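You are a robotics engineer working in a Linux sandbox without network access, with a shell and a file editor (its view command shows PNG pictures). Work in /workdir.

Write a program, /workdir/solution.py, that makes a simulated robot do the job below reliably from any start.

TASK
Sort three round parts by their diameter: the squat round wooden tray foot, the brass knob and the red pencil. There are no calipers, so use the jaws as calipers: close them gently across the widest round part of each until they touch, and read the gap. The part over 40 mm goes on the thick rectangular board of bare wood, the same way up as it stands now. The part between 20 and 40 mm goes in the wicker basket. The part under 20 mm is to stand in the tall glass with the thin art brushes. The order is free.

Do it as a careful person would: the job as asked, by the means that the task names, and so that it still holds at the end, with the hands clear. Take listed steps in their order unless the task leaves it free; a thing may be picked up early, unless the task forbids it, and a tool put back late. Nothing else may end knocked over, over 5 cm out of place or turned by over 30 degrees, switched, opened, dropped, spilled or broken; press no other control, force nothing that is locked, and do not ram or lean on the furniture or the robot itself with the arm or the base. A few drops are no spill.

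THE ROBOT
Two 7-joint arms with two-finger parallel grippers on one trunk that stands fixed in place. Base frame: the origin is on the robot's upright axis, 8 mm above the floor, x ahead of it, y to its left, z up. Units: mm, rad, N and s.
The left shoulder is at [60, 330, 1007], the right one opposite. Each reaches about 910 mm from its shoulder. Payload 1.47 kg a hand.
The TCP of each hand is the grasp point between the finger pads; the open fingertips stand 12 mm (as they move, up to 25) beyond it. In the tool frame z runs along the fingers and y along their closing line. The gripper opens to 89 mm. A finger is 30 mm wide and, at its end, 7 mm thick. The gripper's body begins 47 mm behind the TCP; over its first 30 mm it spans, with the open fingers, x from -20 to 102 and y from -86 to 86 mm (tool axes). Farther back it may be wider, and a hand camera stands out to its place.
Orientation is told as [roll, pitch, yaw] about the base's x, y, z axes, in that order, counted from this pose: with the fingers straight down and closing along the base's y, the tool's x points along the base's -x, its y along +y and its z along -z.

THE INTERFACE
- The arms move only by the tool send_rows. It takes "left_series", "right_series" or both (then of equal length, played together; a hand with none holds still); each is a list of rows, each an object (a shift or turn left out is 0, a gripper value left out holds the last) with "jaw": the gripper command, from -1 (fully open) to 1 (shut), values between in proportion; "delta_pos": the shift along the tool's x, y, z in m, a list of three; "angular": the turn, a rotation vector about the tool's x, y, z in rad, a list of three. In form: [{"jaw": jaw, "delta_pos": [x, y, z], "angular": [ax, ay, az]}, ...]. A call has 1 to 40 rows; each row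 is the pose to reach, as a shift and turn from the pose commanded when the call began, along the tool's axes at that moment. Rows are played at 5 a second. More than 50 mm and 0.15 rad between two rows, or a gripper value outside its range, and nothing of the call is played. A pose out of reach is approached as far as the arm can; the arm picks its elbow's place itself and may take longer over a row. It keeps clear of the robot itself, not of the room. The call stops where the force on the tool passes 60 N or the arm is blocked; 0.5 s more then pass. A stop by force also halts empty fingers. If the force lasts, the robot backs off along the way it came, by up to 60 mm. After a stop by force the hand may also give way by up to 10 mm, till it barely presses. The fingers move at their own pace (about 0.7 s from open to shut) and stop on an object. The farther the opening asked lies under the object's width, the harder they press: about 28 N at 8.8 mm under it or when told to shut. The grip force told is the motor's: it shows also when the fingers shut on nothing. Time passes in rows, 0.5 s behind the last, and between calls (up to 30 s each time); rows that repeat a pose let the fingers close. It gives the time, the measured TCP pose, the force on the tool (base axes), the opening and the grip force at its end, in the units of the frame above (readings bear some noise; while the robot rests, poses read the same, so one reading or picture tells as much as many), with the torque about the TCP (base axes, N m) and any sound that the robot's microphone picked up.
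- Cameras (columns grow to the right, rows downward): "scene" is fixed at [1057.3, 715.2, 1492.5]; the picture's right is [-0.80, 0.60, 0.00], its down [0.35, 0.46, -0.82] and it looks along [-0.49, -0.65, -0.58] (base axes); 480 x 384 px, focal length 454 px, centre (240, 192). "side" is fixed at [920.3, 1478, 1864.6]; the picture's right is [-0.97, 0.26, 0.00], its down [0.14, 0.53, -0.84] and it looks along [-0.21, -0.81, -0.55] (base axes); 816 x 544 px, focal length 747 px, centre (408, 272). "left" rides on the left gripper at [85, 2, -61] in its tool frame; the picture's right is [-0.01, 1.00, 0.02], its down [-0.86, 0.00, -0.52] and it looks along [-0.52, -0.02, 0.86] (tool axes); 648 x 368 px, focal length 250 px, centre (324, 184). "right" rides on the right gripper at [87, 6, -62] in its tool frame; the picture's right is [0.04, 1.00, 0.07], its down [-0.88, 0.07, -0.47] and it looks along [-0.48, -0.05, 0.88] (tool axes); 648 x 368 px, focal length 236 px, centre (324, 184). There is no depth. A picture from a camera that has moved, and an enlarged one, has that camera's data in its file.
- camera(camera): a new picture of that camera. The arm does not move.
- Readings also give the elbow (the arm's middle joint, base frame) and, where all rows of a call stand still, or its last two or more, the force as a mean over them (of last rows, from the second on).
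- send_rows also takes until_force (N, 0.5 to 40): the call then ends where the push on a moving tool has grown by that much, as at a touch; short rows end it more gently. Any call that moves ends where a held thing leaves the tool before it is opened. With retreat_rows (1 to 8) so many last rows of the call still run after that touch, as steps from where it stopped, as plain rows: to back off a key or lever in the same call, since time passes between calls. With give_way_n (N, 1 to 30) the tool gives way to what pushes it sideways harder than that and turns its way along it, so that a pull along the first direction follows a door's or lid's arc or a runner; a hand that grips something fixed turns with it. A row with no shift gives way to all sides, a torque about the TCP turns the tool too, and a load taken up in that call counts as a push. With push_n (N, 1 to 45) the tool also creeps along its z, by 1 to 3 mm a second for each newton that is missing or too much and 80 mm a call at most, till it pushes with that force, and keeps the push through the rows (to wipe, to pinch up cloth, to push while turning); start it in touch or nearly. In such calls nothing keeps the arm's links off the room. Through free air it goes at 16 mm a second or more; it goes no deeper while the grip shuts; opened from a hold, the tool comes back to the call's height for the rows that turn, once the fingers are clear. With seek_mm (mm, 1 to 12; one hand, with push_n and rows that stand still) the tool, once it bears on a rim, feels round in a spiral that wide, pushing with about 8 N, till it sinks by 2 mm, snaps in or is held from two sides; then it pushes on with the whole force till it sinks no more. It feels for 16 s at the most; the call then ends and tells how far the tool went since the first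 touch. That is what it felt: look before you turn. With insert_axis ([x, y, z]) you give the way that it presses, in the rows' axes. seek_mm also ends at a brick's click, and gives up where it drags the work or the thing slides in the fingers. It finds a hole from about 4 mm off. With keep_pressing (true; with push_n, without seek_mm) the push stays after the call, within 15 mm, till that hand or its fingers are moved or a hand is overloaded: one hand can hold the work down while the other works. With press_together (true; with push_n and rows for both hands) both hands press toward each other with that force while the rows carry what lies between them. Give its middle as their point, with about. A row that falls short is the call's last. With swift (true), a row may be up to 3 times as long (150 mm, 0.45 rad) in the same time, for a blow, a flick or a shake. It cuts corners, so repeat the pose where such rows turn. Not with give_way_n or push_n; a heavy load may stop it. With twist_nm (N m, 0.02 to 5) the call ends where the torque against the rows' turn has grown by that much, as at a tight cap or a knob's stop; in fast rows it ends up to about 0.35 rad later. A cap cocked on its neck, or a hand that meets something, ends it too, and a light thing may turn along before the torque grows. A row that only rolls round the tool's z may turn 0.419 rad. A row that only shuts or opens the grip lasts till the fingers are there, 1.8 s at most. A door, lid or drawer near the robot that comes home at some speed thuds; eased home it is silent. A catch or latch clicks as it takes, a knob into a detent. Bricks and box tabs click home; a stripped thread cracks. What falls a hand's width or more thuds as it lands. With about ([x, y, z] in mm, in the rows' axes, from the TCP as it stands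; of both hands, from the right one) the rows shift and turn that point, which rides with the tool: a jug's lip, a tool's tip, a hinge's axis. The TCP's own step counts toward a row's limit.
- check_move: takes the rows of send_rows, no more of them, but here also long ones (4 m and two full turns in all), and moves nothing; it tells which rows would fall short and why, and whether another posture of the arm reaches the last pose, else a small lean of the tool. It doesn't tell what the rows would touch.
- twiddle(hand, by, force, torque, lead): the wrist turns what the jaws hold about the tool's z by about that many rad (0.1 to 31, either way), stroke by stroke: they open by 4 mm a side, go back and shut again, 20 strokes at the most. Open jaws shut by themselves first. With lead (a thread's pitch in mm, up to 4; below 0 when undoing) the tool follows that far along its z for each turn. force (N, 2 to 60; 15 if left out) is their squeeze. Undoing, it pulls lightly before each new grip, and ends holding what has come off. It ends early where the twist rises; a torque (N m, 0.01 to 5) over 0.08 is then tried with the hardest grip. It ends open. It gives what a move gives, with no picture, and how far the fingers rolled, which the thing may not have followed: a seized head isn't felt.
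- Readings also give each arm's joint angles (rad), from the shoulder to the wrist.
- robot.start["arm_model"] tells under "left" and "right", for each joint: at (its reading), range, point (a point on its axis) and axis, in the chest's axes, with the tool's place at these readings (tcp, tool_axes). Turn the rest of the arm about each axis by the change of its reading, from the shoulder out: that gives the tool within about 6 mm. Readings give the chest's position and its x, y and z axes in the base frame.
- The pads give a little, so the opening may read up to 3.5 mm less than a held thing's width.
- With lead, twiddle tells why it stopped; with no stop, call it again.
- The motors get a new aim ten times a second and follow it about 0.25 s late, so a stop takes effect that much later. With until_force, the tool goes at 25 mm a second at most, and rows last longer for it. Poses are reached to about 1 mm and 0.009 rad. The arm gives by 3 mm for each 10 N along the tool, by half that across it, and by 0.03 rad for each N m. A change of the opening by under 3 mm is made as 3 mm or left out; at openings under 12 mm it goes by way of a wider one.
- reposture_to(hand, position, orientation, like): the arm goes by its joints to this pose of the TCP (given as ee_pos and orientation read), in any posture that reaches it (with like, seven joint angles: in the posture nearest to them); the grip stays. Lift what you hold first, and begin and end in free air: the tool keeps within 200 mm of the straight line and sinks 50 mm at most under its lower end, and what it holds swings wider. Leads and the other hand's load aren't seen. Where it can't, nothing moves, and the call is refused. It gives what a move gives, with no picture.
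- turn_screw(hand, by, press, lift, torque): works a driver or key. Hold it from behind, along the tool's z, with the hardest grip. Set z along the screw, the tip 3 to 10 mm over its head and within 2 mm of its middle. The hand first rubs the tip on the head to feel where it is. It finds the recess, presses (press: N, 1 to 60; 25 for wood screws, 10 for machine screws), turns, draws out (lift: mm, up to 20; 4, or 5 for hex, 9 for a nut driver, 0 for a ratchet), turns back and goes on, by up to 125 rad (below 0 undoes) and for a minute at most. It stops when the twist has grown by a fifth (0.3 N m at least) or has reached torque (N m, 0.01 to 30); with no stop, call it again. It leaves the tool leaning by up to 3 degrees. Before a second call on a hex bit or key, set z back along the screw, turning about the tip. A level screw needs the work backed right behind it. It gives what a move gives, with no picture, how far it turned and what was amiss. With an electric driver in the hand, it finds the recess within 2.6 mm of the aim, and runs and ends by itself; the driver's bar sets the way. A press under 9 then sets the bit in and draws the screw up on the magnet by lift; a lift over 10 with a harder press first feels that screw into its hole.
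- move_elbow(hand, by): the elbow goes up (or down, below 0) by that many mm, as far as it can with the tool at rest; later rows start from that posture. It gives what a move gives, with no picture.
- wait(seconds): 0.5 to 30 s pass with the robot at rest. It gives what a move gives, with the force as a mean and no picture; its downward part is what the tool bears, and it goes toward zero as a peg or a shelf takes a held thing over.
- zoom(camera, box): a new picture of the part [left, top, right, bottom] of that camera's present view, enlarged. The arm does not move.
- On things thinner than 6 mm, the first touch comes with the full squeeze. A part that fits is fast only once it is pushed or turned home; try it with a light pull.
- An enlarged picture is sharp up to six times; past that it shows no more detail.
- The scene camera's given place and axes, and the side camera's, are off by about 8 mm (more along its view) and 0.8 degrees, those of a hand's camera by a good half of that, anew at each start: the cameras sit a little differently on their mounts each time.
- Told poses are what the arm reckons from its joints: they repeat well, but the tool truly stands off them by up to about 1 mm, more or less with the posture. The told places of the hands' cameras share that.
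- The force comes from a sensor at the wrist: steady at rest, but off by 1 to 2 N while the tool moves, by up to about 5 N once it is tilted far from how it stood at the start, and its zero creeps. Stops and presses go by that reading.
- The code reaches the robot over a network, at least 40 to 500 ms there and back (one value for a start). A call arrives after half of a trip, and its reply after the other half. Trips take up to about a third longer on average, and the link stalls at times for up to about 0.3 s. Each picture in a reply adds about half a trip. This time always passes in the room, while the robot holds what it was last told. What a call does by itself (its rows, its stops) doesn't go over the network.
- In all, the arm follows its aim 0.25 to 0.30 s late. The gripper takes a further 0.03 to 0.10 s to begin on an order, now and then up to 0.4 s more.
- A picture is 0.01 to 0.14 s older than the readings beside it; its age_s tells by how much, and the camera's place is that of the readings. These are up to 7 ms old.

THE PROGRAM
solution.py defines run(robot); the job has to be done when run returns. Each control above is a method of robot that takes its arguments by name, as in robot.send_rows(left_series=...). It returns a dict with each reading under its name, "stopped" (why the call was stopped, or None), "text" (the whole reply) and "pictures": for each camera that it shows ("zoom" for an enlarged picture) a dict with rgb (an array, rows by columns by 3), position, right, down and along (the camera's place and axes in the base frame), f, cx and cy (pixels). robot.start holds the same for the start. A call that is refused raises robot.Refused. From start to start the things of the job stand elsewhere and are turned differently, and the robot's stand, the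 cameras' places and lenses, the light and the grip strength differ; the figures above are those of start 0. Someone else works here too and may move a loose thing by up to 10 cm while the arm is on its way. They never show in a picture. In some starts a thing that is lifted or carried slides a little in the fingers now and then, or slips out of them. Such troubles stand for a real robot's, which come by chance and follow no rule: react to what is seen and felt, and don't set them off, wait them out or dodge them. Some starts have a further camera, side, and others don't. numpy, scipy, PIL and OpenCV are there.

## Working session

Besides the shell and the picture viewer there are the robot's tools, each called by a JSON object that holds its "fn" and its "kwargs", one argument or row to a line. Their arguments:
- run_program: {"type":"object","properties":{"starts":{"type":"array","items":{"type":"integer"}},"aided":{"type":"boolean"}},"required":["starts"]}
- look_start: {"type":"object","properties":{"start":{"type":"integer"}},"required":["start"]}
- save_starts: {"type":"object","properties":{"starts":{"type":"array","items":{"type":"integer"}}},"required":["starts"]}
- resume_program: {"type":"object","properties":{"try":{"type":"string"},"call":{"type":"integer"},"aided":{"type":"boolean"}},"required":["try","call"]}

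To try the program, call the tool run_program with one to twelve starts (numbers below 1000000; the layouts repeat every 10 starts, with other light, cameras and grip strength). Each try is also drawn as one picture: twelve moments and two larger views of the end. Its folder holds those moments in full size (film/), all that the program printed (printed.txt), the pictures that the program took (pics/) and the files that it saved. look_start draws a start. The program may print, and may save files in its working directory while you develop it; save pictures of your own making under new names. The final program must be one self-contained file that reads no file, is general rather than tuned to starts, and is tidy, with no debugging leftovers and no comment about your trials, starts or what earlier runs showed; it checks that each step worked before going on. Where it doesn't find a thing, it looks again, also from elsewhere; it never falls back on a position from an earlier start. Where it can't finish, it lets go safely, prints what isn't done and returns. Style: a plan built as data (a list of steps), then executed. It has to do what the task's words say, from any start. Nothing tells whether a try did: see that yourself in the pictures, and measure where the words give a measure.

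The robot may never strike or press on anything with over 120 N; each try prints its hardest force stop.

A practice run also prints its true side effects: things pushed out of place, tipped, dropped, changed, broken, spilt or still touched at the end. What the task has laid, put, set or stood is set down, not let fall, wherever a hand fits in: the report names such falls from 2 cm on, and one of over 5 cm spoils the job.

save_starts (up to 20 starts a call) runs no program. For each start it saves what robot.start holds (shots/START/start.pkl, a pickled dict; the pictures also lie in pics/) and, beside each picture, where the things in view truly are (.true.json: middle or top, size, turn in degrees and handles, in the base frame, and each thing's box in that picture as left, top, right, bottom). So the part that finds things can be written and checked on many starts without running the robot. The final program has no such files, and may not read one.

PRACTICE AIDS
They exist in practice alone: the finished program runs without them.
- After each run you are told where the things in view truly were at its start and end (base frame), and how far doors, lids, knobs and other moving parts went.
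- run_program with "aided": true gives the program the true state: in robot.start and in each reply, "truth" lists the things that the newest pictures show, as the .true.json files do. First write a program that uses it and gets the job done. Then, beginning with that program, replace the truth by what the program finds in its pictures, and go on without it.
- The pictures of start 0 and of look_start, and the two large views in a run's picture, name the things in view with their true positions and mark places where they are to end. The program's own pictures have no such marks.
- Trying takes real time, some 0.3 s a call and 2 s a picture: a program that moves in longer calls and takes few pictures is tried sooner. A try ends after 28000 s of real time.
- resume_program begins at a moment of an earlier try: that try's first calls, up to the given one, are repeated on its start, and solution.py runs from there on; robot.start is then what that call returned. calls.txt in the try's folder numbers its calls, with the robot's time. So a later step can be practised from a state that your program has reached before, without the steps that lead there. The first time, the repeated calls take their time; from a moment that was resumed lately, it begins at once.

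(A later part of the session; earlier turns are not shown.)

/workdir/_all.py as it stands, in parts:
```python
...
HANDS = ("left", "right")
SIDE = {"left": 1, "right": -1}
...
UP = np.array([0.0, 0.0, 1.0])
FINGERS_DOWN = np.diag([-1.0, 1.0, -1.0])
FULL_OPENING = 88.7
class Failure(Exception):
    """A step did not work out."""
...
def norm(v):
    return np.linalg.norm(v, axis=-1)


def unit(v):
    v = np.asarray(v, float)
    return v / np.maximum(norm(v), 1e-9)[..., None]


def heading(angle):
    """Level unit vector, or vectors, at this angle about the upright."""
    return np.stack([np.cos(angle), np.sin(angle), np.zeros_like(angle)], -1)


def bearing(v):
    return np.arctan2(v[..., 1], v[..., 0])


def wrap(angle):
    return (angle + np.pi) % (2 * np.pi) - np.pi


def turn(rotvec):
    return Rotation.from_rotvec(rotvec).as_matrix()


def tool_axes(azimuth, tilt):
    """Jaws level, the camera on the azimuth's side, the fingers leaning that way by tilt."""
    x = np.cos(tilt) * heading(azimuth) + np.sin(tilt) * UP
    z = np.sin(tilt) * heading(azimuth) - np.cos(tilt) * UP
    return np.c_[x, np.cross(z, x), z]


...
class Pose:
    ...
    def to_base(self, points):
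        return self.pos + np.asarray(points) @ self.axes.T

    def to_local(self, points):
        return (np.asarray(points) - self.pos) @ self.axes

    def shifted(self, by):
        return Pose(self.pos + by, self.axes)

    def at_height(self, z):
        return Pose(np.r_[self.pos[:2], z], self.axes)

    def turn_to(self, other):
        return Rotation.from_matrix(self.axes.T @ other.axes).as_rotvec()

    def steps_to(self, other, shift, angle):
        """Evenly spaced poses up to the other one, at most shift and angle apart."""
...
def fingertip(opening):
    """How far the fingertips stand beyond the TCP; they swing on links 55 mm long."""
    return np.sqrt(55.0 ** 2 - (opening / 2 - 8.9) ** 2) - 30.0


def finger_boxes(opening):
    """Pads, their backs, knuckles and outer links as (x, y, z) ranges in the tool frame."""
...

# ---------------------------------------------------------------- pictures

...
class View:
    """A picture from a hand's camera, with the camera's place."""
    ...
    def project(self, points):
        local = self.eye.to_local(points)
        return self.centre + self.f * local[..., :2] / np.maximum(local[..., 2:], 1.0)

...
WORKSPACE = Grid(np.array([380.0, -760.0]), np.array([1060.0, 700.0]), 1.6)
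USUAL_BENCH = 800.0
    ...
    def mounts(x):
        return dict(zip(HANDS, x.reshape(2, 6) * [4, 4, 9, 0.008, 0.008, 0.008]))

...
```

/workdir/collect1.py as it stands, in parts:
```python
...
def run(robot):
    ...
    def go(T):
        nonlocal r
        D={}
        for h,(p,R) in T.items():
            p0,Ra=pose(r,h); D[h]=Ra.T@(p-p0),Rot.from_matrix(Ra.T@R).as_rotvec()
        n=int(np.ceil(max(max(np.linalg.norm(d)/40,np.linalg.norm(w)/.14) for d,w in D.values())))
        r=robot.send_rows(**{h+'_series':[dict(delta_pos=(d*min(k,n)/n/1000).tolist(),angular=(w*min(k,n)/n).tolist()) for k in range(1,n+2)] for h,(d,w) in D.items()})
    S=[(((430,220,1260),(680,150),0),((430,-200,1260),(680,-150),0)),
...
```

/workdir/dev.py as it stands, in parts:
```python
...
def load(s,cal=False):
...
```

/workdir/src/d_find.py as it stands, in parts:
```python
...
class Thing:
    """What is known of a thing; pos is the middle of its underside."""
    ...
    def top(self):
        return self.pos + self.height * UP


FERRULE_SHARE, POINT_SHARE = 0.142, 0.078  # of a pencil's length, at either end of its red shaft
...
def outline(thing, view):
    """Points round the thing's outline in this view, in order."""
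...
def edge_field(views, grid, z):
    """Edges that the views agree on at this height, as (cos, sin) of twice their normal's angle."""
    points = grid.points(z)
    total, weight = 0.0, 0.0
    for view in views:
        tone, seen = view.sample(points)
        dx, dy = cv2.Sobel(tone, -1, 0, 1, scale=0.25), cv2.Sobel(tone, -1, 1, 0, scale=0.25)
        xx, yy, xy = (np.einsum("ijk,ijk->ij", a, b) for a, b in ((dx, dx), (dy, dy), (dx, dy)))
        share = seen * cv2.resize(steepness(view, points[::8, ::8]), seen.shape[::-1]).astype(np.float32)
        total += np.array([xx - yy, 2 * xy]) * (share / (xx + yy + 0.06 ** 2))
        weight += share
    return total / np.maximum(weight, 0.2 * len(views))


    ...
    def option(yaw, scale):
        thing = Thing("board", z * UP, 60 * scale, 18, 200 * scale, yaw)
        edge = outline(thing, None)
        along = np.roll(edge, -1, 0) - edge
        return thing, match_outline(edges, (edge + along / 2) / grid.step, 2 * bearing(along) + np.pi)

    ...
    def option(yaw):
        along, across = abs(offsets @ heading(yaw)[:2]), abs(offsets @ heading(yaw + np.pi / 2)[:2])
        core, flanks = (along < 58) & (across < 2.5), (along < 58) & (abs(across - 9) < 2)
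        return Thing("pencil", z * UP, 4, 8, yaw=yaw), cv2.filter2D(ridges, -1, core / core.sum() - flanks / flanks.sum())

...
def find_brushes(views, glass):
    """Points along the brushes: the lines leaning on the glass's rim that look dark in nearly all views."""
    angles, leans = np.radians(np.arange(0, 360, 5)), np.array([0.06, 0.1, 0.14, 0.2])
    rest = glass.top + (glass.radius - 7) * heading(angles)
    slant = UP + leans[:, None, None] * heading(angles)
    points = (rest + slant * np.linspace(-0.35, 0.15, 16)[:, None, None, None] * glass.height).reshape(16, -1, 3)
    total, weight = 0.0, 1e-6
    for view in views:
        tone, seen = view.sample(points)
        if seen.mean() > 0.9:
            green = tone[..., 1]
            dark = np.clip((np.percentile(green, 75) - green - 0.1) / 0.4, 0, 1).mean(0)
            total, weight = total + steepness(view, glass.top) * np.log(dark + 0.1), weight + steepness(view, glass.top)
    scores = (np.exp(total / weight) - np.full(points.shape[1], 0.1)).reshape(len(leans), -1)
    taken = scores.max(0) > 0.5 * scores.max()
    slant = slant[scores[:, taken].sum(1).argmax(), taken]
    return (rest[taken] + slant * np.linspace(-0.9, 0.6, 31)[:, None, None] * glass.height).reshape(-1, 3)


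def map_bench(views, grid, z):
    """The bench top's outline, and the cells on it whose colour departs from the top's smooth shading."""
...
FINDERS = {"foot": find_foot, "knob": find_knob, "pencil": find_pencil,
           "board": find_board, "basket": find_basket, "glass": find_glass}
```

View /workdir/v/a.png

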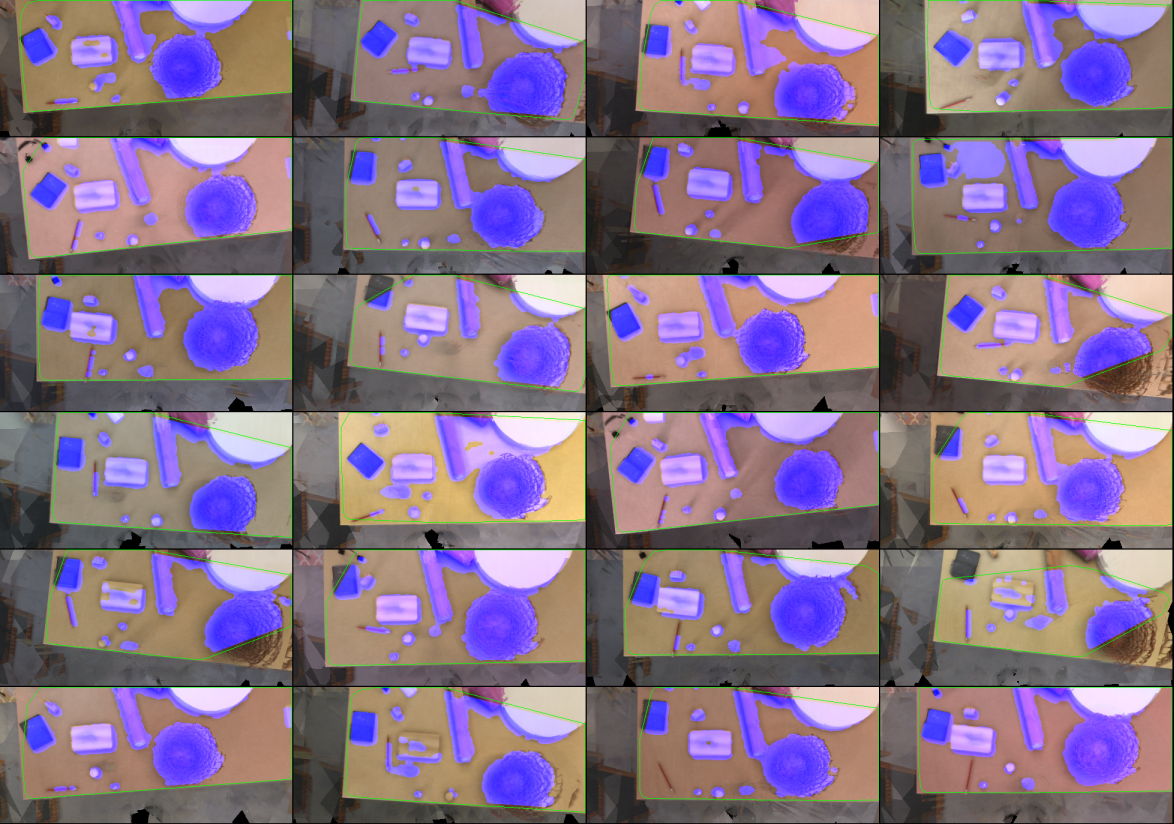

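```bash
cd /workdir; python3 - <<'E'
s=open('src/d_find.py').read()
s=s.replace("slant = slant[scores[:, taken].sum(1).argmax(), taken]","slant = slant[max(1, scores[:, taken].sum(1).argmax()), taken]")
open('src/d_find.py','w').write(s)
E
cat > src/e_scene.py <<'E'
# ---------------------------------------------------------------- the bench as the planner sees it

def ring(centre, radius, spacing):
    return centre + radius * heading(np.linspace(0, 2 * np.pi, int(2 * np.pi * radius / spacing) + 1, endpoint=False))


def surface(thing):
    """Points on the thing, close enough together to keep a hand off it."""
    if thing.name == "pencil":
        return thing.top + np.outer(np.linspace(-0.5, 0.5, 30) * thing.length, thing.axis)
    if thing.name == "board":
        return np.linspace(thing.top, outline(thing, None), 7).reshape(-1, 3)
    if thing.name == "basket":
        profile, spacing = [(0.55, 0.2), (0.68, 0.45), (0.8, 0.75), (0.87, 1.05), (0.94, 1.1), (1, 1.05), (1, 0.85)], 12
    elif thing.name == "glass":
        profile, spacing = [(0.93, 1.01), (1.04, 1.01)] + [(0.84 + 0.09 * h, h) for h in np.arange(0.1, 1, 0.06)], 5
    else:
        profile, spacing = [(1, 0.3), (1, 0.75), (0.6, 1), (0, 1)], 6
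    return np.vstack([ring(thing.pos + h * thing.height * UP, r * thing.radius, spacing) for r, h in profile])


def level_distance(thing, points):
    """How far the points lie outside the thing's footprint; negative inside."""
    offset = (points - thing.pos) * [1, 1, 0]
    if not thing.length:
        return norm(offset) - thing.radius
    return np.maximum(abs(offset @ thing.axis) - thing.length / 2, abs(offset @ np.cross(UP, thing.axis)) - thing.radius)


@dataclass
class Scene:
    z: float = USUAL_BENCH
    things: dict = field(default_factory=dict)
    border: np.ndarray = None
    clutter: np.ndarray = None
    brushes: np.ndarray = None

    def chart(self, views):
        """Note the bench's edge, the brushes, and whatever lies about besides the things of the job."""
        self.border, cells = map_bench(views, replace(WORKSPACE, step=3.0), self.z)
        cells = np.unique(np.round(cells[:, :2] / 12) * 12, axis=0)
        cells = np.c_[cells, np.full(len(cells), self.z)]
        for thing in self.things.values():
            cells = cells[level_distance(thing, cells) > 25 + 0.4 * thing.height]
        self.clutter = np.vstack([cells + height * UP for height in (20, 45, 70)])
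        self.brushes = find_brushes(views, self.things["glass"]) if "glass" in self.things else np.zeros((0, 3))

    def obstacles(self, *without):
        solids = [surface(thing) for name, thing in self.things.items() if name not in without]
        return np.vstack(solids + [self.brushes] + ([] if "clutter" in without else [self.clutter]))

    def inset(self, point):
        """How far inside the bench's edge a point lies."""
        return cv2.pointPolygonTest(self.border[:, :2].astype(np.float32), (float(point[0]), float(point[1])), True)


E
cat > src/f_robot.py <<'E'
# ---------------------------------------------------------------- the robot

HAND_BOXES = [((-25, 31), (-51, 51), (-85, -47)), ((-38, 38), (-51, 51), (-185, -85)),  # body
              ((-57, -30), (-17, 17), (-121, -80)),  # box on its back
              ((30, 115), (-25, 25), (-130, -47))]  # camera and bracket
WRIST_BEHIND_TCP, WRIST_OFFSET, STRETCHED_ARM, LINK_RADIUS = 247.0, 76.0, 649.0, 50.0


def segment_distance(points, a, b):
    share = np.clip((points - a) @ (b - a) / max((b - a) @ (b - a), 1e-9), 0, 1)
    return norm(points - a - share[:, None] * (b - a))


def hand_clearance(pose, opening, obstacles):
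    """Distance from the hand and its wrist to the nearest obstacle, up to 60 mm."""
    local = pose.to_local(obstacles)
    local = local[(abs(local - (30, 0, -130)) < (145, 146, 220)).all(1)]
    boxes = np.array(finger_boxes(opening) + HAND_BOXES)
    outside = np.maximum(abs(local[:, None] - boxes.mean(2)) - np.ptp(boxes, axis=2) / 2, 0)
    wrist = segment_distance(local, -190 * UP, -WRIST_BEHIND_TCP * UP) - LINK_RADIUS
    return min(np.sqrt(np.einsum("ijk,ijk->ij", outside, outside).min(initial=3600)), wrist.min(initial=60))


class Arm:
    """Kinematics of one arm."""

    def __init__(self, model, chest):
        self.at, self.limits = np.array(model["at"]), np.array(model["range"])
        self.points, self.axes = chest.to_base(model["point"]), np.array(model["axis"]) @ chest.axes.T
        self.tool = Pose(chest.to_base(model["tcp"]), chest.axes @ np.array(model["tool_axes"]).T)
        self.shoulder = self.points[0]

    def forward(self, joints):
        """A point on each joint's axis, the axes, and the tool's pose."""
        frame, points, axes = Pose(np.zeros(3), np.eye(3)), [], []
        for point, axis, turned in zip(self.points, self.axes, turn(self.axes * (joints - self.at)[:, None])):
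            points.append(frame.to_base(point))
            axes.append(frame.axes @ axis)
            frame = Pose(points[-1] - frame.axes @ turned @ point, frame.axes @ turned)
        return np.array(points), np.array(axes), Pose(frame.to_base(self.tool.pos), frame.axes @ self.tool.axes)

    def solve(self, joints, goal):
        """The nearby posture for this pose with the elbow up and a little out, and its joints' places."""
        for _ in range(4):
            points, axes, tool = self.forward(joints)
            jacobian = np.c_[np.cross(axes, tool.pos - points) / 300, axes].T
            error = np.r_[(goal.pos - tool.pos) / 300, tool.axes @ tool.turn_to(goal)]
            drift = np.eye(7)[2] * 0.15 * (-0.35 - joints[2])
            step = drift + jacobian.T @ np.linalg.solve(jacobian @ jacobian.T + 1e-3 * np.eye(6), error - jacobian @ drift)
            joints = np.clip(joints + step / max(1, abs(step).max() / 0.4), *self.limits.T)
        return joints, points

    def spare_reach(self, pose):
        """How much farther the arm could stretch at this pose."""
        x, y, z = pose.to_local(self.shoulder)
        return STRETCHED_ARM - np.hypot(np.hypot(x, y) - WRIST_OFFSET, z + WRIST_BEHIND_TCP)

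    def outward(self, pose):
        return bearing(pose.to_base(-WRIST_BEHIND_TCP * UP) - self.shoulder)

    def twist(self, pose):
        """The hand's turn about the upright against the arm; the last joint ends just short of half a turn."""
        return wrap(bearing(pose.axes[:, 1]) + np.pi / 2 - self.outward(pose))

    def swing(self, start, end, places):
        """Poses at these places that turn evenly from start to end, the way round that the wrist allows."""
        angle = self.outward(end) + self.twist(end) - self.outward(start) - self.twist(start)
        rest = start.turn_to(Pose(end.pos, turn(-angle * UP) @ end.axes))
        return [Pose(place, turn(share * angle * UP) @ start.axes @ turn(share * rest))
                for place, share in zip(places, np.linspace(0, 1, len(places)))]


def densify(start, path, shift, angle):
    return [pose for a, b in itertools.pairwise([start, *path]) for pose in a.steps_to(b, shift, angle)]


class Rig:
    """The robot's controls in terms of poses in the base frame."""

    def __init__(self, robot):
        self.robot, self.reading = robot, robot.start
        chest = Pose(np.array(self.reading["chest position"]), np.array(self.reading["chest axes"]).T)
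        self.arms = {hand: Arm(self.reading["arm_model"][hand], chest) for hand in HANDS}
        self.mounts = {hand: np.zeros(6) for hand in HANDS}

    def pose(self, hand):
        axes = Rotation.from_euler("xyz", self.reading[f"{hand}_orientation"]).as_matrix() @ FINGERS_DOWN
        return Pose(np.array(self.reading[f"{hand}_ee_pos"]), axes)

    def joints(self, hand):
        return np.array(self.reading[f"{hand}_joint angles"])

    def opening(self, hand):
        return self.reading[f"{hand}_width"]

    def squeeze(self, hand):
        return self.reading[f"{hand}_gripper_force"]

    def rows(self, hand, poses):
        start = self.pose(hand)
        return [{"delta_pos": (start.to_local(pose.pos) / 1000).tolist(), "angular": start.turn_to(pose).tolist()}
                for pose in poses]

    def move(self, paths, shift=40.0, **options):
        """Take each named hand along its path; gives the reason if the robot stopped on the way."""
        paths = {hand: densify(self.pose(hand), path, shift, 0.13) for hand, path in paths.items()}
        count = max(map(len, paths.values()))
        for chunk in np.array_split(np.arange(count), (count + 38) // 39):
            series = {f"{hand}_series": self.rows(hand, [path[min(i, len(path) - 1)] for i in [*chunk, chunk[-1]]])
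                      for hand, path in paths.items()}
            self.reading = self.robot.send_rows(**series, **options)
            if self.reading["stopped"]:
                return self.reading["stopped"]
        return None

    def reaches(self, hand, path):
        reply = self.robot.check_move(**{f"{hand}_series": self.rows(hand, path)})
        return "every row is in reach" in reply["text"]

    def reposture(self, hand, pose):
        """Go by the joints to this pose, with the elbow up and the wrist in the middle of its range."""
        orientation = Rotation.from_matrix(pose.axes @ FINGERS_DOWN).as_euler("xyz")
        self.reading = self.robot.reposture_to(hand=hand, position=pose.pos.tolist(), orientation=orientation.tolist(),
                                               like=[0, -0.6, 0, 1.7, 0, 1, 0])

    def set_jaws(self, hand, *openings):
        """Drive the jaws through these openings, one a row."""
        rows = [{"jaw": float(np.clip(1 - 2 * opening / FULL_OPENING, -1, 1))} for opening in (*openings, openings[-1])]
        self.reading = self.robot.send_rows(**{f"{hand}_series": rows})

    def view(self, hand, picture):
        return View(picture, hand, self.pose(hand), self.opening(hand), self.mounts[hand])

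    def look(self, hand):
        return self.view(hand, self.robot.camera(camera=hand)["pictures"][hand])

    def zoom(self, view, point, reach):
        """The part of a present view that lies within reach of the point, enlarged."""
        size = np.array(view.rgb.shape[1::-1])
        share = np.clip(2 * reach * view.f / max(view.eye.to_local(point)[2], 1) / size[1], 1 / 6, 1)
        corner = np.clip(view.project(point) - share * size / 2, 0, (1 - share) * size)
        box = np.r_[corner, corner + share * size].astype(int).tolist()
        return self.view(view.hand, self.robot.zoom(camera=view.hand, box=box)["pictures"]["zoom"])


E
cat > src/g_plan.py <<'E'
# ---------------------------------------------------------------- planning grips and ways

def place_for(diameter):
    """The sorting rule."""
    return "board" if diameter > 40 else "basket" if diameter >= 20 else "glass"


@dataclass
class Grip:
    """A way to take a part, with the hand's pose once the jaws are shut on it."""
    hand: str
    part: Thing
    pose: Pose
    azimuth: float
    tilt: float
    opening: float  # of the jaws as they come down
    gap: float  # between the fingertips and what the part rests on
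    base: np.ndarray  # in the tool frame: the point of the part that is set down
    crown: np.ndarray  # in the tool frame: its other end
    cost: float = 0.0

    def clearance(self, pose, obstacles):
        """Distance from the carried part to the nearest obstacle."""
        ends = pose.to_base([self.base, self.crown])
        if not self.part.length:
            ends[0] = ends[1] = ends.mean(0)
        return segment_distance(obstacles, *ends).min(initial=100) - self.part.radius


@dataclass
class Drop:
    """A way to set a part down: the hand's pose as the part lands, and from how far above it comes."""
    pose: Pose
    rise: float
    cost: float
    short: float = 0.0  # by how much the hand has to stop above that pose


def shortfall(value, wanted):
    """A cost that grows from 0, at the wanted value, to 1 at none."""
    return max(0.0, 1 - value / wanted) ** 2


def pinch_pose(spot, floor, axes, width, inset):
    """The pose with the pads' lowest corner at the floor height and the spot so far inside their lower side."""
    corner = np.array([-16, 0, fingertip(width)])
    depth = (spot[2] - floor - inset * axes[2, 0]) / axes[2, 2]
    return Pose(spot - axes @ (corner + (inset, 0, depth)), axes)


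def round_grips(hand, part):
    """Level jaws across the widest part, from all sides; leaning the hand adds reach."""
    spot, gap = part.top - 0.55 * part.radius * UP, 2.0 if part.name == "foot" else 5.0
    for tilt, azimuth in itertools.product(np.radians([0, 12, 22, 32, 42]), np.radians(np.arange(-180, 180, 15))):
        pose = pinch_pose(spot, part.pos[2] + gap, tool_axes(azimuth, tilt), 2 * part.radius, 16 - 12 * tilt)
        yield Grip(hand, part, pose, azimuth, tilt, 2 * part.radius + 22, gap, *pose.to_local([part.pos, part.top]),
                   cost=1.5 * tilt ** 2)


def pencil_grips(hand, part):
    """At either end, the hand leaning along the pencil, so that it can later hang it down into the glass."""
    for sense, tilt in itertools.product((1, -1), np.radians([25, 35, 43, 50])):
        azimuth, ahead, centre = bearing(sense * part.axis), sense * part.axis, part.pos + part.radius * UP
        margin = 0.1 * part.length if sense > 0 else POINT_SHARE * part.length + 8
        pose = pinch_pose(centre - (part.length / 2 - margin) * ahead, part.pos[2] + 0.3, tool_axes(azimuth, tilt), 8, 2.5)
        ends = pose.to_local([centre + part.length / 2 * ahead, centre - part.length / 2 * ahead])
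        yield Grip(hand, part, pose, azimuth, tilt, 26.0, 0.3, *ends, cost=0.15 * (sense < 0) + 2 * (tilt - 0.7) ** 2)


def level_drops(arm, grip, target, obstacles):
    """Set the part down as it stood, near the middle of the board or of the basket's floor."""
    on_board = target.name == "board"
    middle = target.top if on_board else target.pos + 8 * UP
    nearer = unit((arm.shoulder - middle) * [1, 1, 0])
    for off, azimuth in itertools.product((0, 20), np.radians(np.arange(-180, 180, 15))):
        axes = tool_axes(azimuth, grip.tilt)
        pose = Pose(middle + off * nearer - axes @ grip.base, axes)
        if arm.spare_reach(pose) > 8 and (room := hand_clearance(pose, grip.opening, obstacles)) > 8:
            yield Drop(pose, 40, off / 100 + shortfall(room, 30) + shortfall(arm.spare_reach(pose), 60)
                       + 0.05 * abs(arm.twist(pose) - arm.twist(grip.pose)) + 0.03 * arm.twist(pose) ** 2)


def glass_drops(arm, grip, glass, obstacles):
    """Stand the pencil upright in the free half of the glass, with the hand clear of the rim and the brushes."""
    near = obstacles[level_distance(glass, obstacles) < 40]
    floor = glass.pos + 0.09 * glass.height * UP
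    spots = np.vstack([ring(floor, radius, 5) for radius in (0, 4, 8, 12)])
    rooms = norm((spots[:, None] - near)[..., :2]).min(1) - grip.part.radius
    near = near[near[:, 2] > glass.top[2] - 25]
    for azimuth in np.radians(np.arange(-180, 180, 10)):
        axes = tool_axes(azimuth, grip.tilt - np.pi / 2)
        best = np.argmax(np.minimum(rooms, 13) - 0.4 * (spots - floor) @ heading(azimuth))
        pose = Pose(spots[best] - axes @ grip.base, axes)
        rise = glass.top[2] + 25 - floor[2]
        reach = min(arm.spare_reach(pose), arm.spare_reach(pose.shifted(rise * UP)))
        for short in (0, 6, 12, 17) if reach > 8 and rooms[best] > 3 else ():
            room = hand_clearance(pose.shifted(short * UP), 16, near)
            if room > 2:
                yield Drop(pose, rise, 3 * shortfall(room, 10) + 0.5 * (short / 15) ** 2 + shortfall(reach, 50)
                           + shortfall(np.pi - abs(arm.twist(pose)), 0.6), short)


class Planner:
    """Chooses grips, set-down poses and the ways between them."""

    def __init__(self, rig, scene):
        self.rig, self.scene = rig, scene

    def grips(self, part):
        """The possible grips of either hand on the part, best first."""
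        solids, options = self.scene.obstacles(part.name, "clutter"), []
        solids = solids[solids[:, 2] > part.pos[2] + 3]
        for hand, arm in self.rig.arms.items():
            for grip in (pencil_grips if part.length else round_grips)(hand, part):
                reach = arm.spare_reach(grip.pose)
                if reach < 8:
                    continue
                room = min(hand_clearance(grip.pose.shifted(up * UP), grip.opening, solids) for up in (0, 45))
                if room > 3:
                    grip.cost += (3 * shortfall(room, 25) + shortfall(reach, 50) + 0.03 * arm.twist(grip.pose) ** 2
                                  + 2 * shortfall(hand_clearance(grip.pose, grip.opening, self.scene.clutter), 12))
                    options.append(grip)
        return sorted(options, key=lambda grip: grip.cost)

    def drops(self, grip, target):
        """The possible ways to set the gripped part down there, best first."""
        obstacles = self.scene.obstacles(grip.part.name, "board", "clutter")
        options = glass_drops if target == "glass" else level_drops
        return sorted(options(self.rig.arms[grip.hand], grip, self.scene.things[target], obstacles), key=lambda d: d.cost)

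    def sweep(self, hand, joints, start, path, opening, obstacles, margin, grip=None):
        """The posture at the path's end, or None if the hand, the forearm or the load comes too near to something."""
        arm = self.rig.arms[hand]

        def room(pose):
            return min(hand_clearance(pose, opening, obstacles), grip.clearance(pose, obstacles) if grip else np.inf)

        ends = [(pose.pos, room(pose)) for pose in (start, path[-1])]
        poses = densify(start, path, 25, 0.13)
        for pose in poses:
            wanted = min(margin, *(0.6 * free - 1 + 0.05 * norm(pose.pos - pos) for pos, free in ends))
            if arm.spare_reach(pose) < 5 or room(pose) < wanted:
                return None
            if grip and pose.to_base(grip.base)[2] < self.scene.z + 15:
                return None
        for pose in poses:
            joints, points = arm.solve(joints, pose)
            links = [points[3], points[4] + 77 * unit(points[3] - points[4]), points[4], pose.to_base(-WRIST_BEHIND_TCP * UP)]
            if min(segment_distance(obstacles, a, b).min() for a, b in itertools.pairwise(links)) < LINK_RADIUS + 12:
                return None
        return joints

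    def route(self, hand, joints, start, end, opening, grip=None):
        """A clear way between two poses and the posture at its end: high up for an empty hand, low with a load."""
        arm, z = self.rig.arms[hand], self.scene.z
        obstacles = self.scene.obstacles(*([grip.part.name] if grip else []))
        aside = np.cross(UP, unit((end.pos - start.pos) * [1, 1, 0]))
        options = sorted(itertools.product((60, 110, 160, 220, 290, 350, 420, 490), (0, 70, -70, 140, -140)),
                         key=lambda option: abs(option[0] - (0 if grip else 350)) + 0.5 * abs(option[1]))
        for height, detour in options:
            first, last = (pose.at_height(max(pose.pos[2], z + height)).pos for pose in (start, end))
            middle = (first + last) / 2 + detour * aside
            if grip and detour and self.scene.inset(middle) < 40:
                continue
            path = arm.swing(start, end, [*np.linspace(first, middle, 4), *np.linspace(middle, last, 4)[1:]]) + [end]
            posture = self.sweep(hand, joints, start, path, opening, obstacles, 22, grip)
            if posture is not None:
                return path, posture
        return None, None

    def carry(self, grip, joints, start, drop):
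        return self.route(grip.hand, joints, start, drop.pose.shifted(drop.rise * UP), 2 * grip.part.radius, grip)[0]

    def pick(self, part, target):
        """The best grip from which the part can be brought to the target, and the way to just above it."""
        options = []
        for grip in self.grips(part):
            if len(options) > 40 and grip.cost > min(option[0] for option in options):
                break
            options += [(grip.cost + drop.cost, grip, drop) for drop in self.drops(grip, target)[:12:3]]
        for _, grip, drop in sorted(options, key=lambda option: option[0])[:60]:
            hand, above = grip.hand, grip.pose.shifted(HOVER * UP)
            way, joints = self.route(hand, self.rig.joints(hand), self.rig.pose(hand), above, grip.opening)
            onward = way and self.carry(grip, joints, above, drop)
            if onward and self.rig.reaches(hand, [*way, grip.pose, *onward, drop.pose]):
                return grip, way
        return None, None

    def put(self, grip, target):
        """The best way to set the held part down at the target, and the way to just above it."""
        hand = grip.hand
        for drop in self.drops(grip, target)[:25]:
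            way = self.carry(grip, self.rig.joints(hand), self.rig.pose(hand), drop)
            if way and self.rig.reaches(hand, [*way, drop.pose]):
                return drop, way
        raise Failure(f"no clear way for the {grip.part.name} to the {target}")


E
sed -i 's/^def place_for/HOVER = 55.0  # how far above a grip the hand takes its last look\n\n\ndef place_for/' src/g_plan.py
cat > t6.py <<'E'
from dev import *
class Fake:
    def __init__(s,st): s.start=st
    def check_move(s,**k): return {'text':'every row is in reach'}
def mk(s):
    V,T=load(s,1); V=V[2:]
    rig=Rig(Fake(T['start'])); rd=dict(T['start'])
    for h in HANDS:
        P=Pose(np.array([430,SIDE[h]*520,1200.]),tool_axes(0,.52)); q=np.array([0.426, -0.688, -0.194, 2.143, -0.26, 1.173, 0.281])
        for i in range(8): q,_=rig.arms[h].solve(q,P)
        rd[h+'_ee_pos']=P.pos; rd[h+'_orientation']=Rotation.from_matrix(P.axes@FINGERS_DOWN).as_euler('xyz'); rd[h+'_joint angles']=q
    rig.reading=rd
    sc=Scene(T['z'])
    for n in FINDERS:
        t=T[n]; sc.things[n]=Thing(n,np.r_[t['centre'][:2],T['z']],t['size'][1]/2,t['size'][2],t['size'][0] if n in('pencil','board') else 0,np.radians(t['yaw']))
    sc.chart(V)
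    return rig,sc,Planner(rig,sc)
if __name__=='__main__':
  for s in range(10):
    rig,sc,pl=mk(s)
    for n in('foot','knob','pencil'):
        t0=time.time(); p=sc.things[n]; tg=place_for(2*p.radius); g,way=pl.pick(p,tg)
        if g is None: print(s,n,'NONE',len(pl.grips(p))); continue
        d=pl.drops(g,tg)[0]; a=rig.arms[g.hand]
        w,j=pl.route(g.hand,rig.joints(g.hand),rig.pose(g.hand),g.pose.shifted(HOVER*UP),g.opening); c=pl.carry(g,j,w[-1],d)
        print(s,n,g.hand,'az %.0f tilt %.0f cost %.2f tw %.1f'%(np.degrees(g.azimuth),np.degrees(g.tilt),g.cost,a.twist(g.pose)),'| drop cost %.2f short %d tw %.1f reach %.0f room %.1f'%(d.cost,d.short,a.twist(d.pose),a.spare_reach(d.pose),hand_clearance(d.pose.shifted(d.short*UP),16,sc.obstacles(n,'board'))),'h',c and round(c[0].pos[2]-sc.z),c and round(c[3].pos[2]-sc.z),'%.1fs'%(time.time()-t0))
E
python3 t6.py
```

```text
0 foot left az -120 tilt 22 cost 0.61 tw -2.1 | drop cost 0.09 short 0 tw -0.4 reach 58 room 60.0 h 84 86 0.4s
0 knob right az 60 tilt 22 cost 0.23 tw 0.4 | drop cost 0.05 short 0 tw 0.4 reach 147 room 23.8 h 220 220 0.7s
0 pencil left az 94 tilt 50 cost 0.18 tw 2.0 | drop cost 0.51 short 12 tw 1.8 reach 143 room 7.5 h 220 272 0.5s
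1 foot left az -90 tilt 32 cost 0.52 tw -1.2 | drop cost 0.12 short 0 tw -0.2 reach 45 room 60.0 h 85 87 0.4s
1 knob right az 45 tilt 12 cost 0.10 tw 0.1 | drop cost 0.03 short 0 tw 0.2 reach 213 room 24.8 h 220 220 1.0s
1 pencil NONE 7
2 foot right az 45 tilt 42 cost 0.81 tw 0.4 | drop cost 0.38 short 0 tw 0.7 reach 45 room 31.7 h 110 110 6.8s
2 knob right az 60 tilt 22 cost 0.23 tw 0.4 | drop cost 0.02 short 0 tw 0.4 reach 284 room 27.3 h 160 160 0.8s
2 pencil left az -1 tilt 50 cost 0.06 tw 0.2 | drop cost 0.34 short 12 tw -2.2 reach 209 room 9.2 h None None 1.1s
3 foot left az -15 tilt 32 cost 0.48 tw 0.2 | drop cost 0.39 short 0 tw 1.0 reach 49 room 14.0 h 85 87 0.8s
3 knob right az 30 tilt 12 cost 0.07 tw -0.0 | drop cost 0.05 short 0 tw 0.0 reach 156 room 23.3 h 160 160 0.7s
3 pencil left az -71 tilt 50 cost 0.31 tw -1.8 | drop cost 0.65 short 17 tw -2.5 reach 234 room 9.4 h 290 313 0.5s
4 foot left az 0 tilt 12 cost 0.09 tw 0.6 | drop cost 0.03 short 0 tw 0.2 reach 55 room 60.0 h 83 84 0.5s
4 knob right az 45 tilt 22 cost 0.22 tw -0.0 | drop cost 0.05 short 0 tw 0.1 reach 177 room 23.6 h 220 220 0.7s
4 pencil left az -14 tilt 50 cost 0.07 tw -0.5 | drop cost 0.49 short 12 tw 2.1 reach 110 room 7.6 h 290 315 0.5s
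5 foot left az -30 tilt 22 cost 0.22 tw 0.0 | drop cost 0.01 short 0 tw 0.1 reach 56 room 60.0 h 84 86 0.5s
5 knob right az 45 tilt 12 cost 0.07 tw -0.0 | drop cost 0.12 short 0 tw -0.0 reach 173 room 19.7 h 160 160 0.9s
5 pencil left az 26 tilt 50 cost 0.08 tw 0.9 | drop cost 0.48 short 12 tw 2.5 reach 196 room 7.7 h 290 313 0.7s
6 foot left az -30 tilt 32 cost 0.47 tw -0.3 | drop cost 0.11 short 0 tw 0.1 reach 42 room 51.2 h None None 4.5s
6 knob NONE 31
6 pencil left az 12 tilt 50 cost 0.21 tw 0.3 | drop cost 0.66 short 17 tw -1.6 reach 171 room 9.3 h None None 0.7s
7 foot left az -30 tilt 12 cost 0.07 tw -0.2 | drop cost 0.01 short 0 tw -0.1 reach 56 room 44.4 h 83 84 0.4s
7 knob right az 45 tilt 12 cost 0.07 tw -0.1 | drop cost 0.00 short 0 tw -0.0 reach 160 room 30.9 h 220 220 0.9s
7 pencil NONE 7
8 foot left az -60 tilt 22 cost 0.24 tw -0.7 | drop cost 0.02 short 0 tw -0.5 reach 65 room 60.0 h 84 86 0.7s
8 knob right az 45 tilt 12 cost 0.07 tw -0.0 | drop cost 0.01 short 0 tw 0.1 reach 105 room 27.6 h 220 220 0.9s
8 pencil NONE 7
9 foot left az -15 tilt 32 cost 0.73 tw 0.2 | drop cost 0.38 short 0 tw 0.1 reach 35 room 60.0 h 85 87 0.3s
9 knob right az 30 tilt 22 cost 0.25 tw -0.2 | drop cost 0.01 short 0 tw -0.0 reach 224 room 31.3 h 220 220 0.9s
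9 pencil NONE 6
```

```bash
cd /workdir; cat > t7.py <<'E'
from t6 import *
for s,n in [(1,'pencil'),(7,'pencil'),(8,'pencil'),(9,'pencil'),(6,'knob')]:
    rig,sc,pl=mk(s); p=sc.things[n]; tg=place_for(2*p.radius)
    for g in pl.grips(p)[:7]:
        D=pl.drops(g,tg); a=rig.arms[g.hand]
        w,j=pl.route(g.hand,rig.joints(g.hand),rig.pose(g.hand),g.pose.shifted(HOVER*UP),g.opening)
        print(s,g.hand,'az %.0f tilt %.0f cost %.2f'%(np.degrees(g.azimuth),np.degrees(g.tilt),g.cost),'route',w is not None,len(D),[(round(np.degrees(bearing(d.pose.axes[:,0]))),d.short,round(float(d.cost),1),w and pl.carry(g,j,w[-1],d) is not None) for d in D[:4]])
E
python3 t7.py
```

```text
1 left az -85 tilt 25 cost 0.21 route True 8 [(110, 17, 1.0, False), (80, 17, 1.0, False), (100, 17, 1.0, False), (90, 17, 1.0, False)]
1 left az -85 tilt 50 cost 0.38 route True 11 [(110, 12, 0.5, False), (100, 12, 0.5, False), (100, 17, 0.7, False), (110, 17, 0.9, False)]
1 left az -85 tilt 43 cost 0.48 route True 8 [(100, 17, 0.6, False), (110, 17, 0.7, False), (90, 17, 0.8, False), (110, 12, 0.8, False)]
1 left az -85 tilt 35 cost 0.51 route True 10 [(110, 17, 0.7, False), (90, 17, 0.7, False), (100, 17, 0.7, False), (80, 17, 1.0, False)]
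1 right az 95 tilt 50 cost 2.33 route False 3 [(110, 17, 1.0, None), (110, 12, 1.4, None), (120, 17, 2.6, None)]
1 right az 95 tilt 43 cost 2.39 route False 3 [(110, 17, 1.0, None), (120, 17, 1.9, None), (110, 12, 2.1, None)]
1 right az 95 tilt 35 cost 2.61 route False 2 [(110, 17, 1.4, None), (120, 17, 1.5, None)]
7 left az 82 tilt 25 cost 0.26 route True 0 []
7 left az -98 tilt 43 cost 0.28 route True 0 []
7 left az -98 tilt 35 cost 0.28 route True 0 []
7 left az -98 tilt 50 cost 0.36 route True 0 []
7 left az -98 tilt 25 cost 0.40 route True 0 []
7 left az 82 tilt 35 cost 0.46 route True 0 []
7 right az 82 tilt 35 cost 0.98 route True 8 [(-100, 17, 0.7, False), (-90, 17, 0.7, False), (-80, 17, 0.9, False), (-100, 12, 1.3, False)]
8 left az -11 tilt 43 cost 0.01 route True 0 []
8 left az -11 tilt 35 cost 0.02 route True 0 []
8 left az -11 tilt 50 cost 0.06 route True 0 []
8 left az -11 tilt 25 cost 0.14 route True 0 []
8 right az -11 tilt 50 cost 0.36 route True 16 [(-100, 12, 0.3, False), (-90, 12, 0.3, False), (-80, 12, 0.3, False), (-70, 12, 0.5, False)]
8 right az -11 tilt 43 cost 0.41 route True 12 [(-100, 12, 0.6, False), (-110, 12, 0.6, False), (-80, 12, 0.6, False), (-90, 12, 0.6, False)]
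8 right az -11 tilt 35 cost 0.64 route True 14 [(-80, 17, 0.6, False), (-100, 17, 0.6, False), (-90, 17, 0.6, False), (-70, 17, 0.7, False)]
9 left az 0 tilt 43 cost 0.01 route True 16 [(120, 17, 0.6, False), (110, 17, 0.6, False), (130, 17, 0.8, False), (120, 12, 0.8, False)]
9 left az 0 tilt 35 cost 0.02 route True 19 [(110, 17, 0.7, False), (120, 17, 0.7, False), (100, 17, 0.7, False), (130, 17, 0.8, False)]
9 left az 0 tilt 50 cost 0.06 route True 21 [(120, 12, 0.4, False), (130, 12, 0.5, False), (110, 12, 0.6, False), (160, 12, 0.7, False)]
9 left az 0 tilt 25 cost 0.14 route True 20 [(100, 17, 0.8, False), (110, 17, 0.8, False), (90, 17, 0.9, False), (170, 17, 0.9, False)]
9 right az 0 tilt 50 cost 0.40 route True 12 [(150, 12, 0.4, False), (160, 12, 0.4, False), (140, 12, 0.6, False), (150, 17, 0.6, False)]
9 right az 0 tilt 43 cost 0.61 route True 10 [(150, 17, 0.6, False), (160, 17, 0.6, False), (140, 17, 0.6, False), (150, 12, 0.8, False)]
6 left az -105 tilt 12 cost 0.19 route True 0 []
6 left az -105 tilt 22 cost 0.30 route True 0 []
6 left az -90 tilt 22 cost 0.42 route True 0 []
6 left az -90 tilt 32 cost 0.53 route True 0 []
6 left az -105 tilt 32 cost 0.55 route True 0 []
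6 left az 15 tilt 0 cost 0.69 route True 0 []
6 left az 45 tilt 0 cost 0.70 route True 0 []
```

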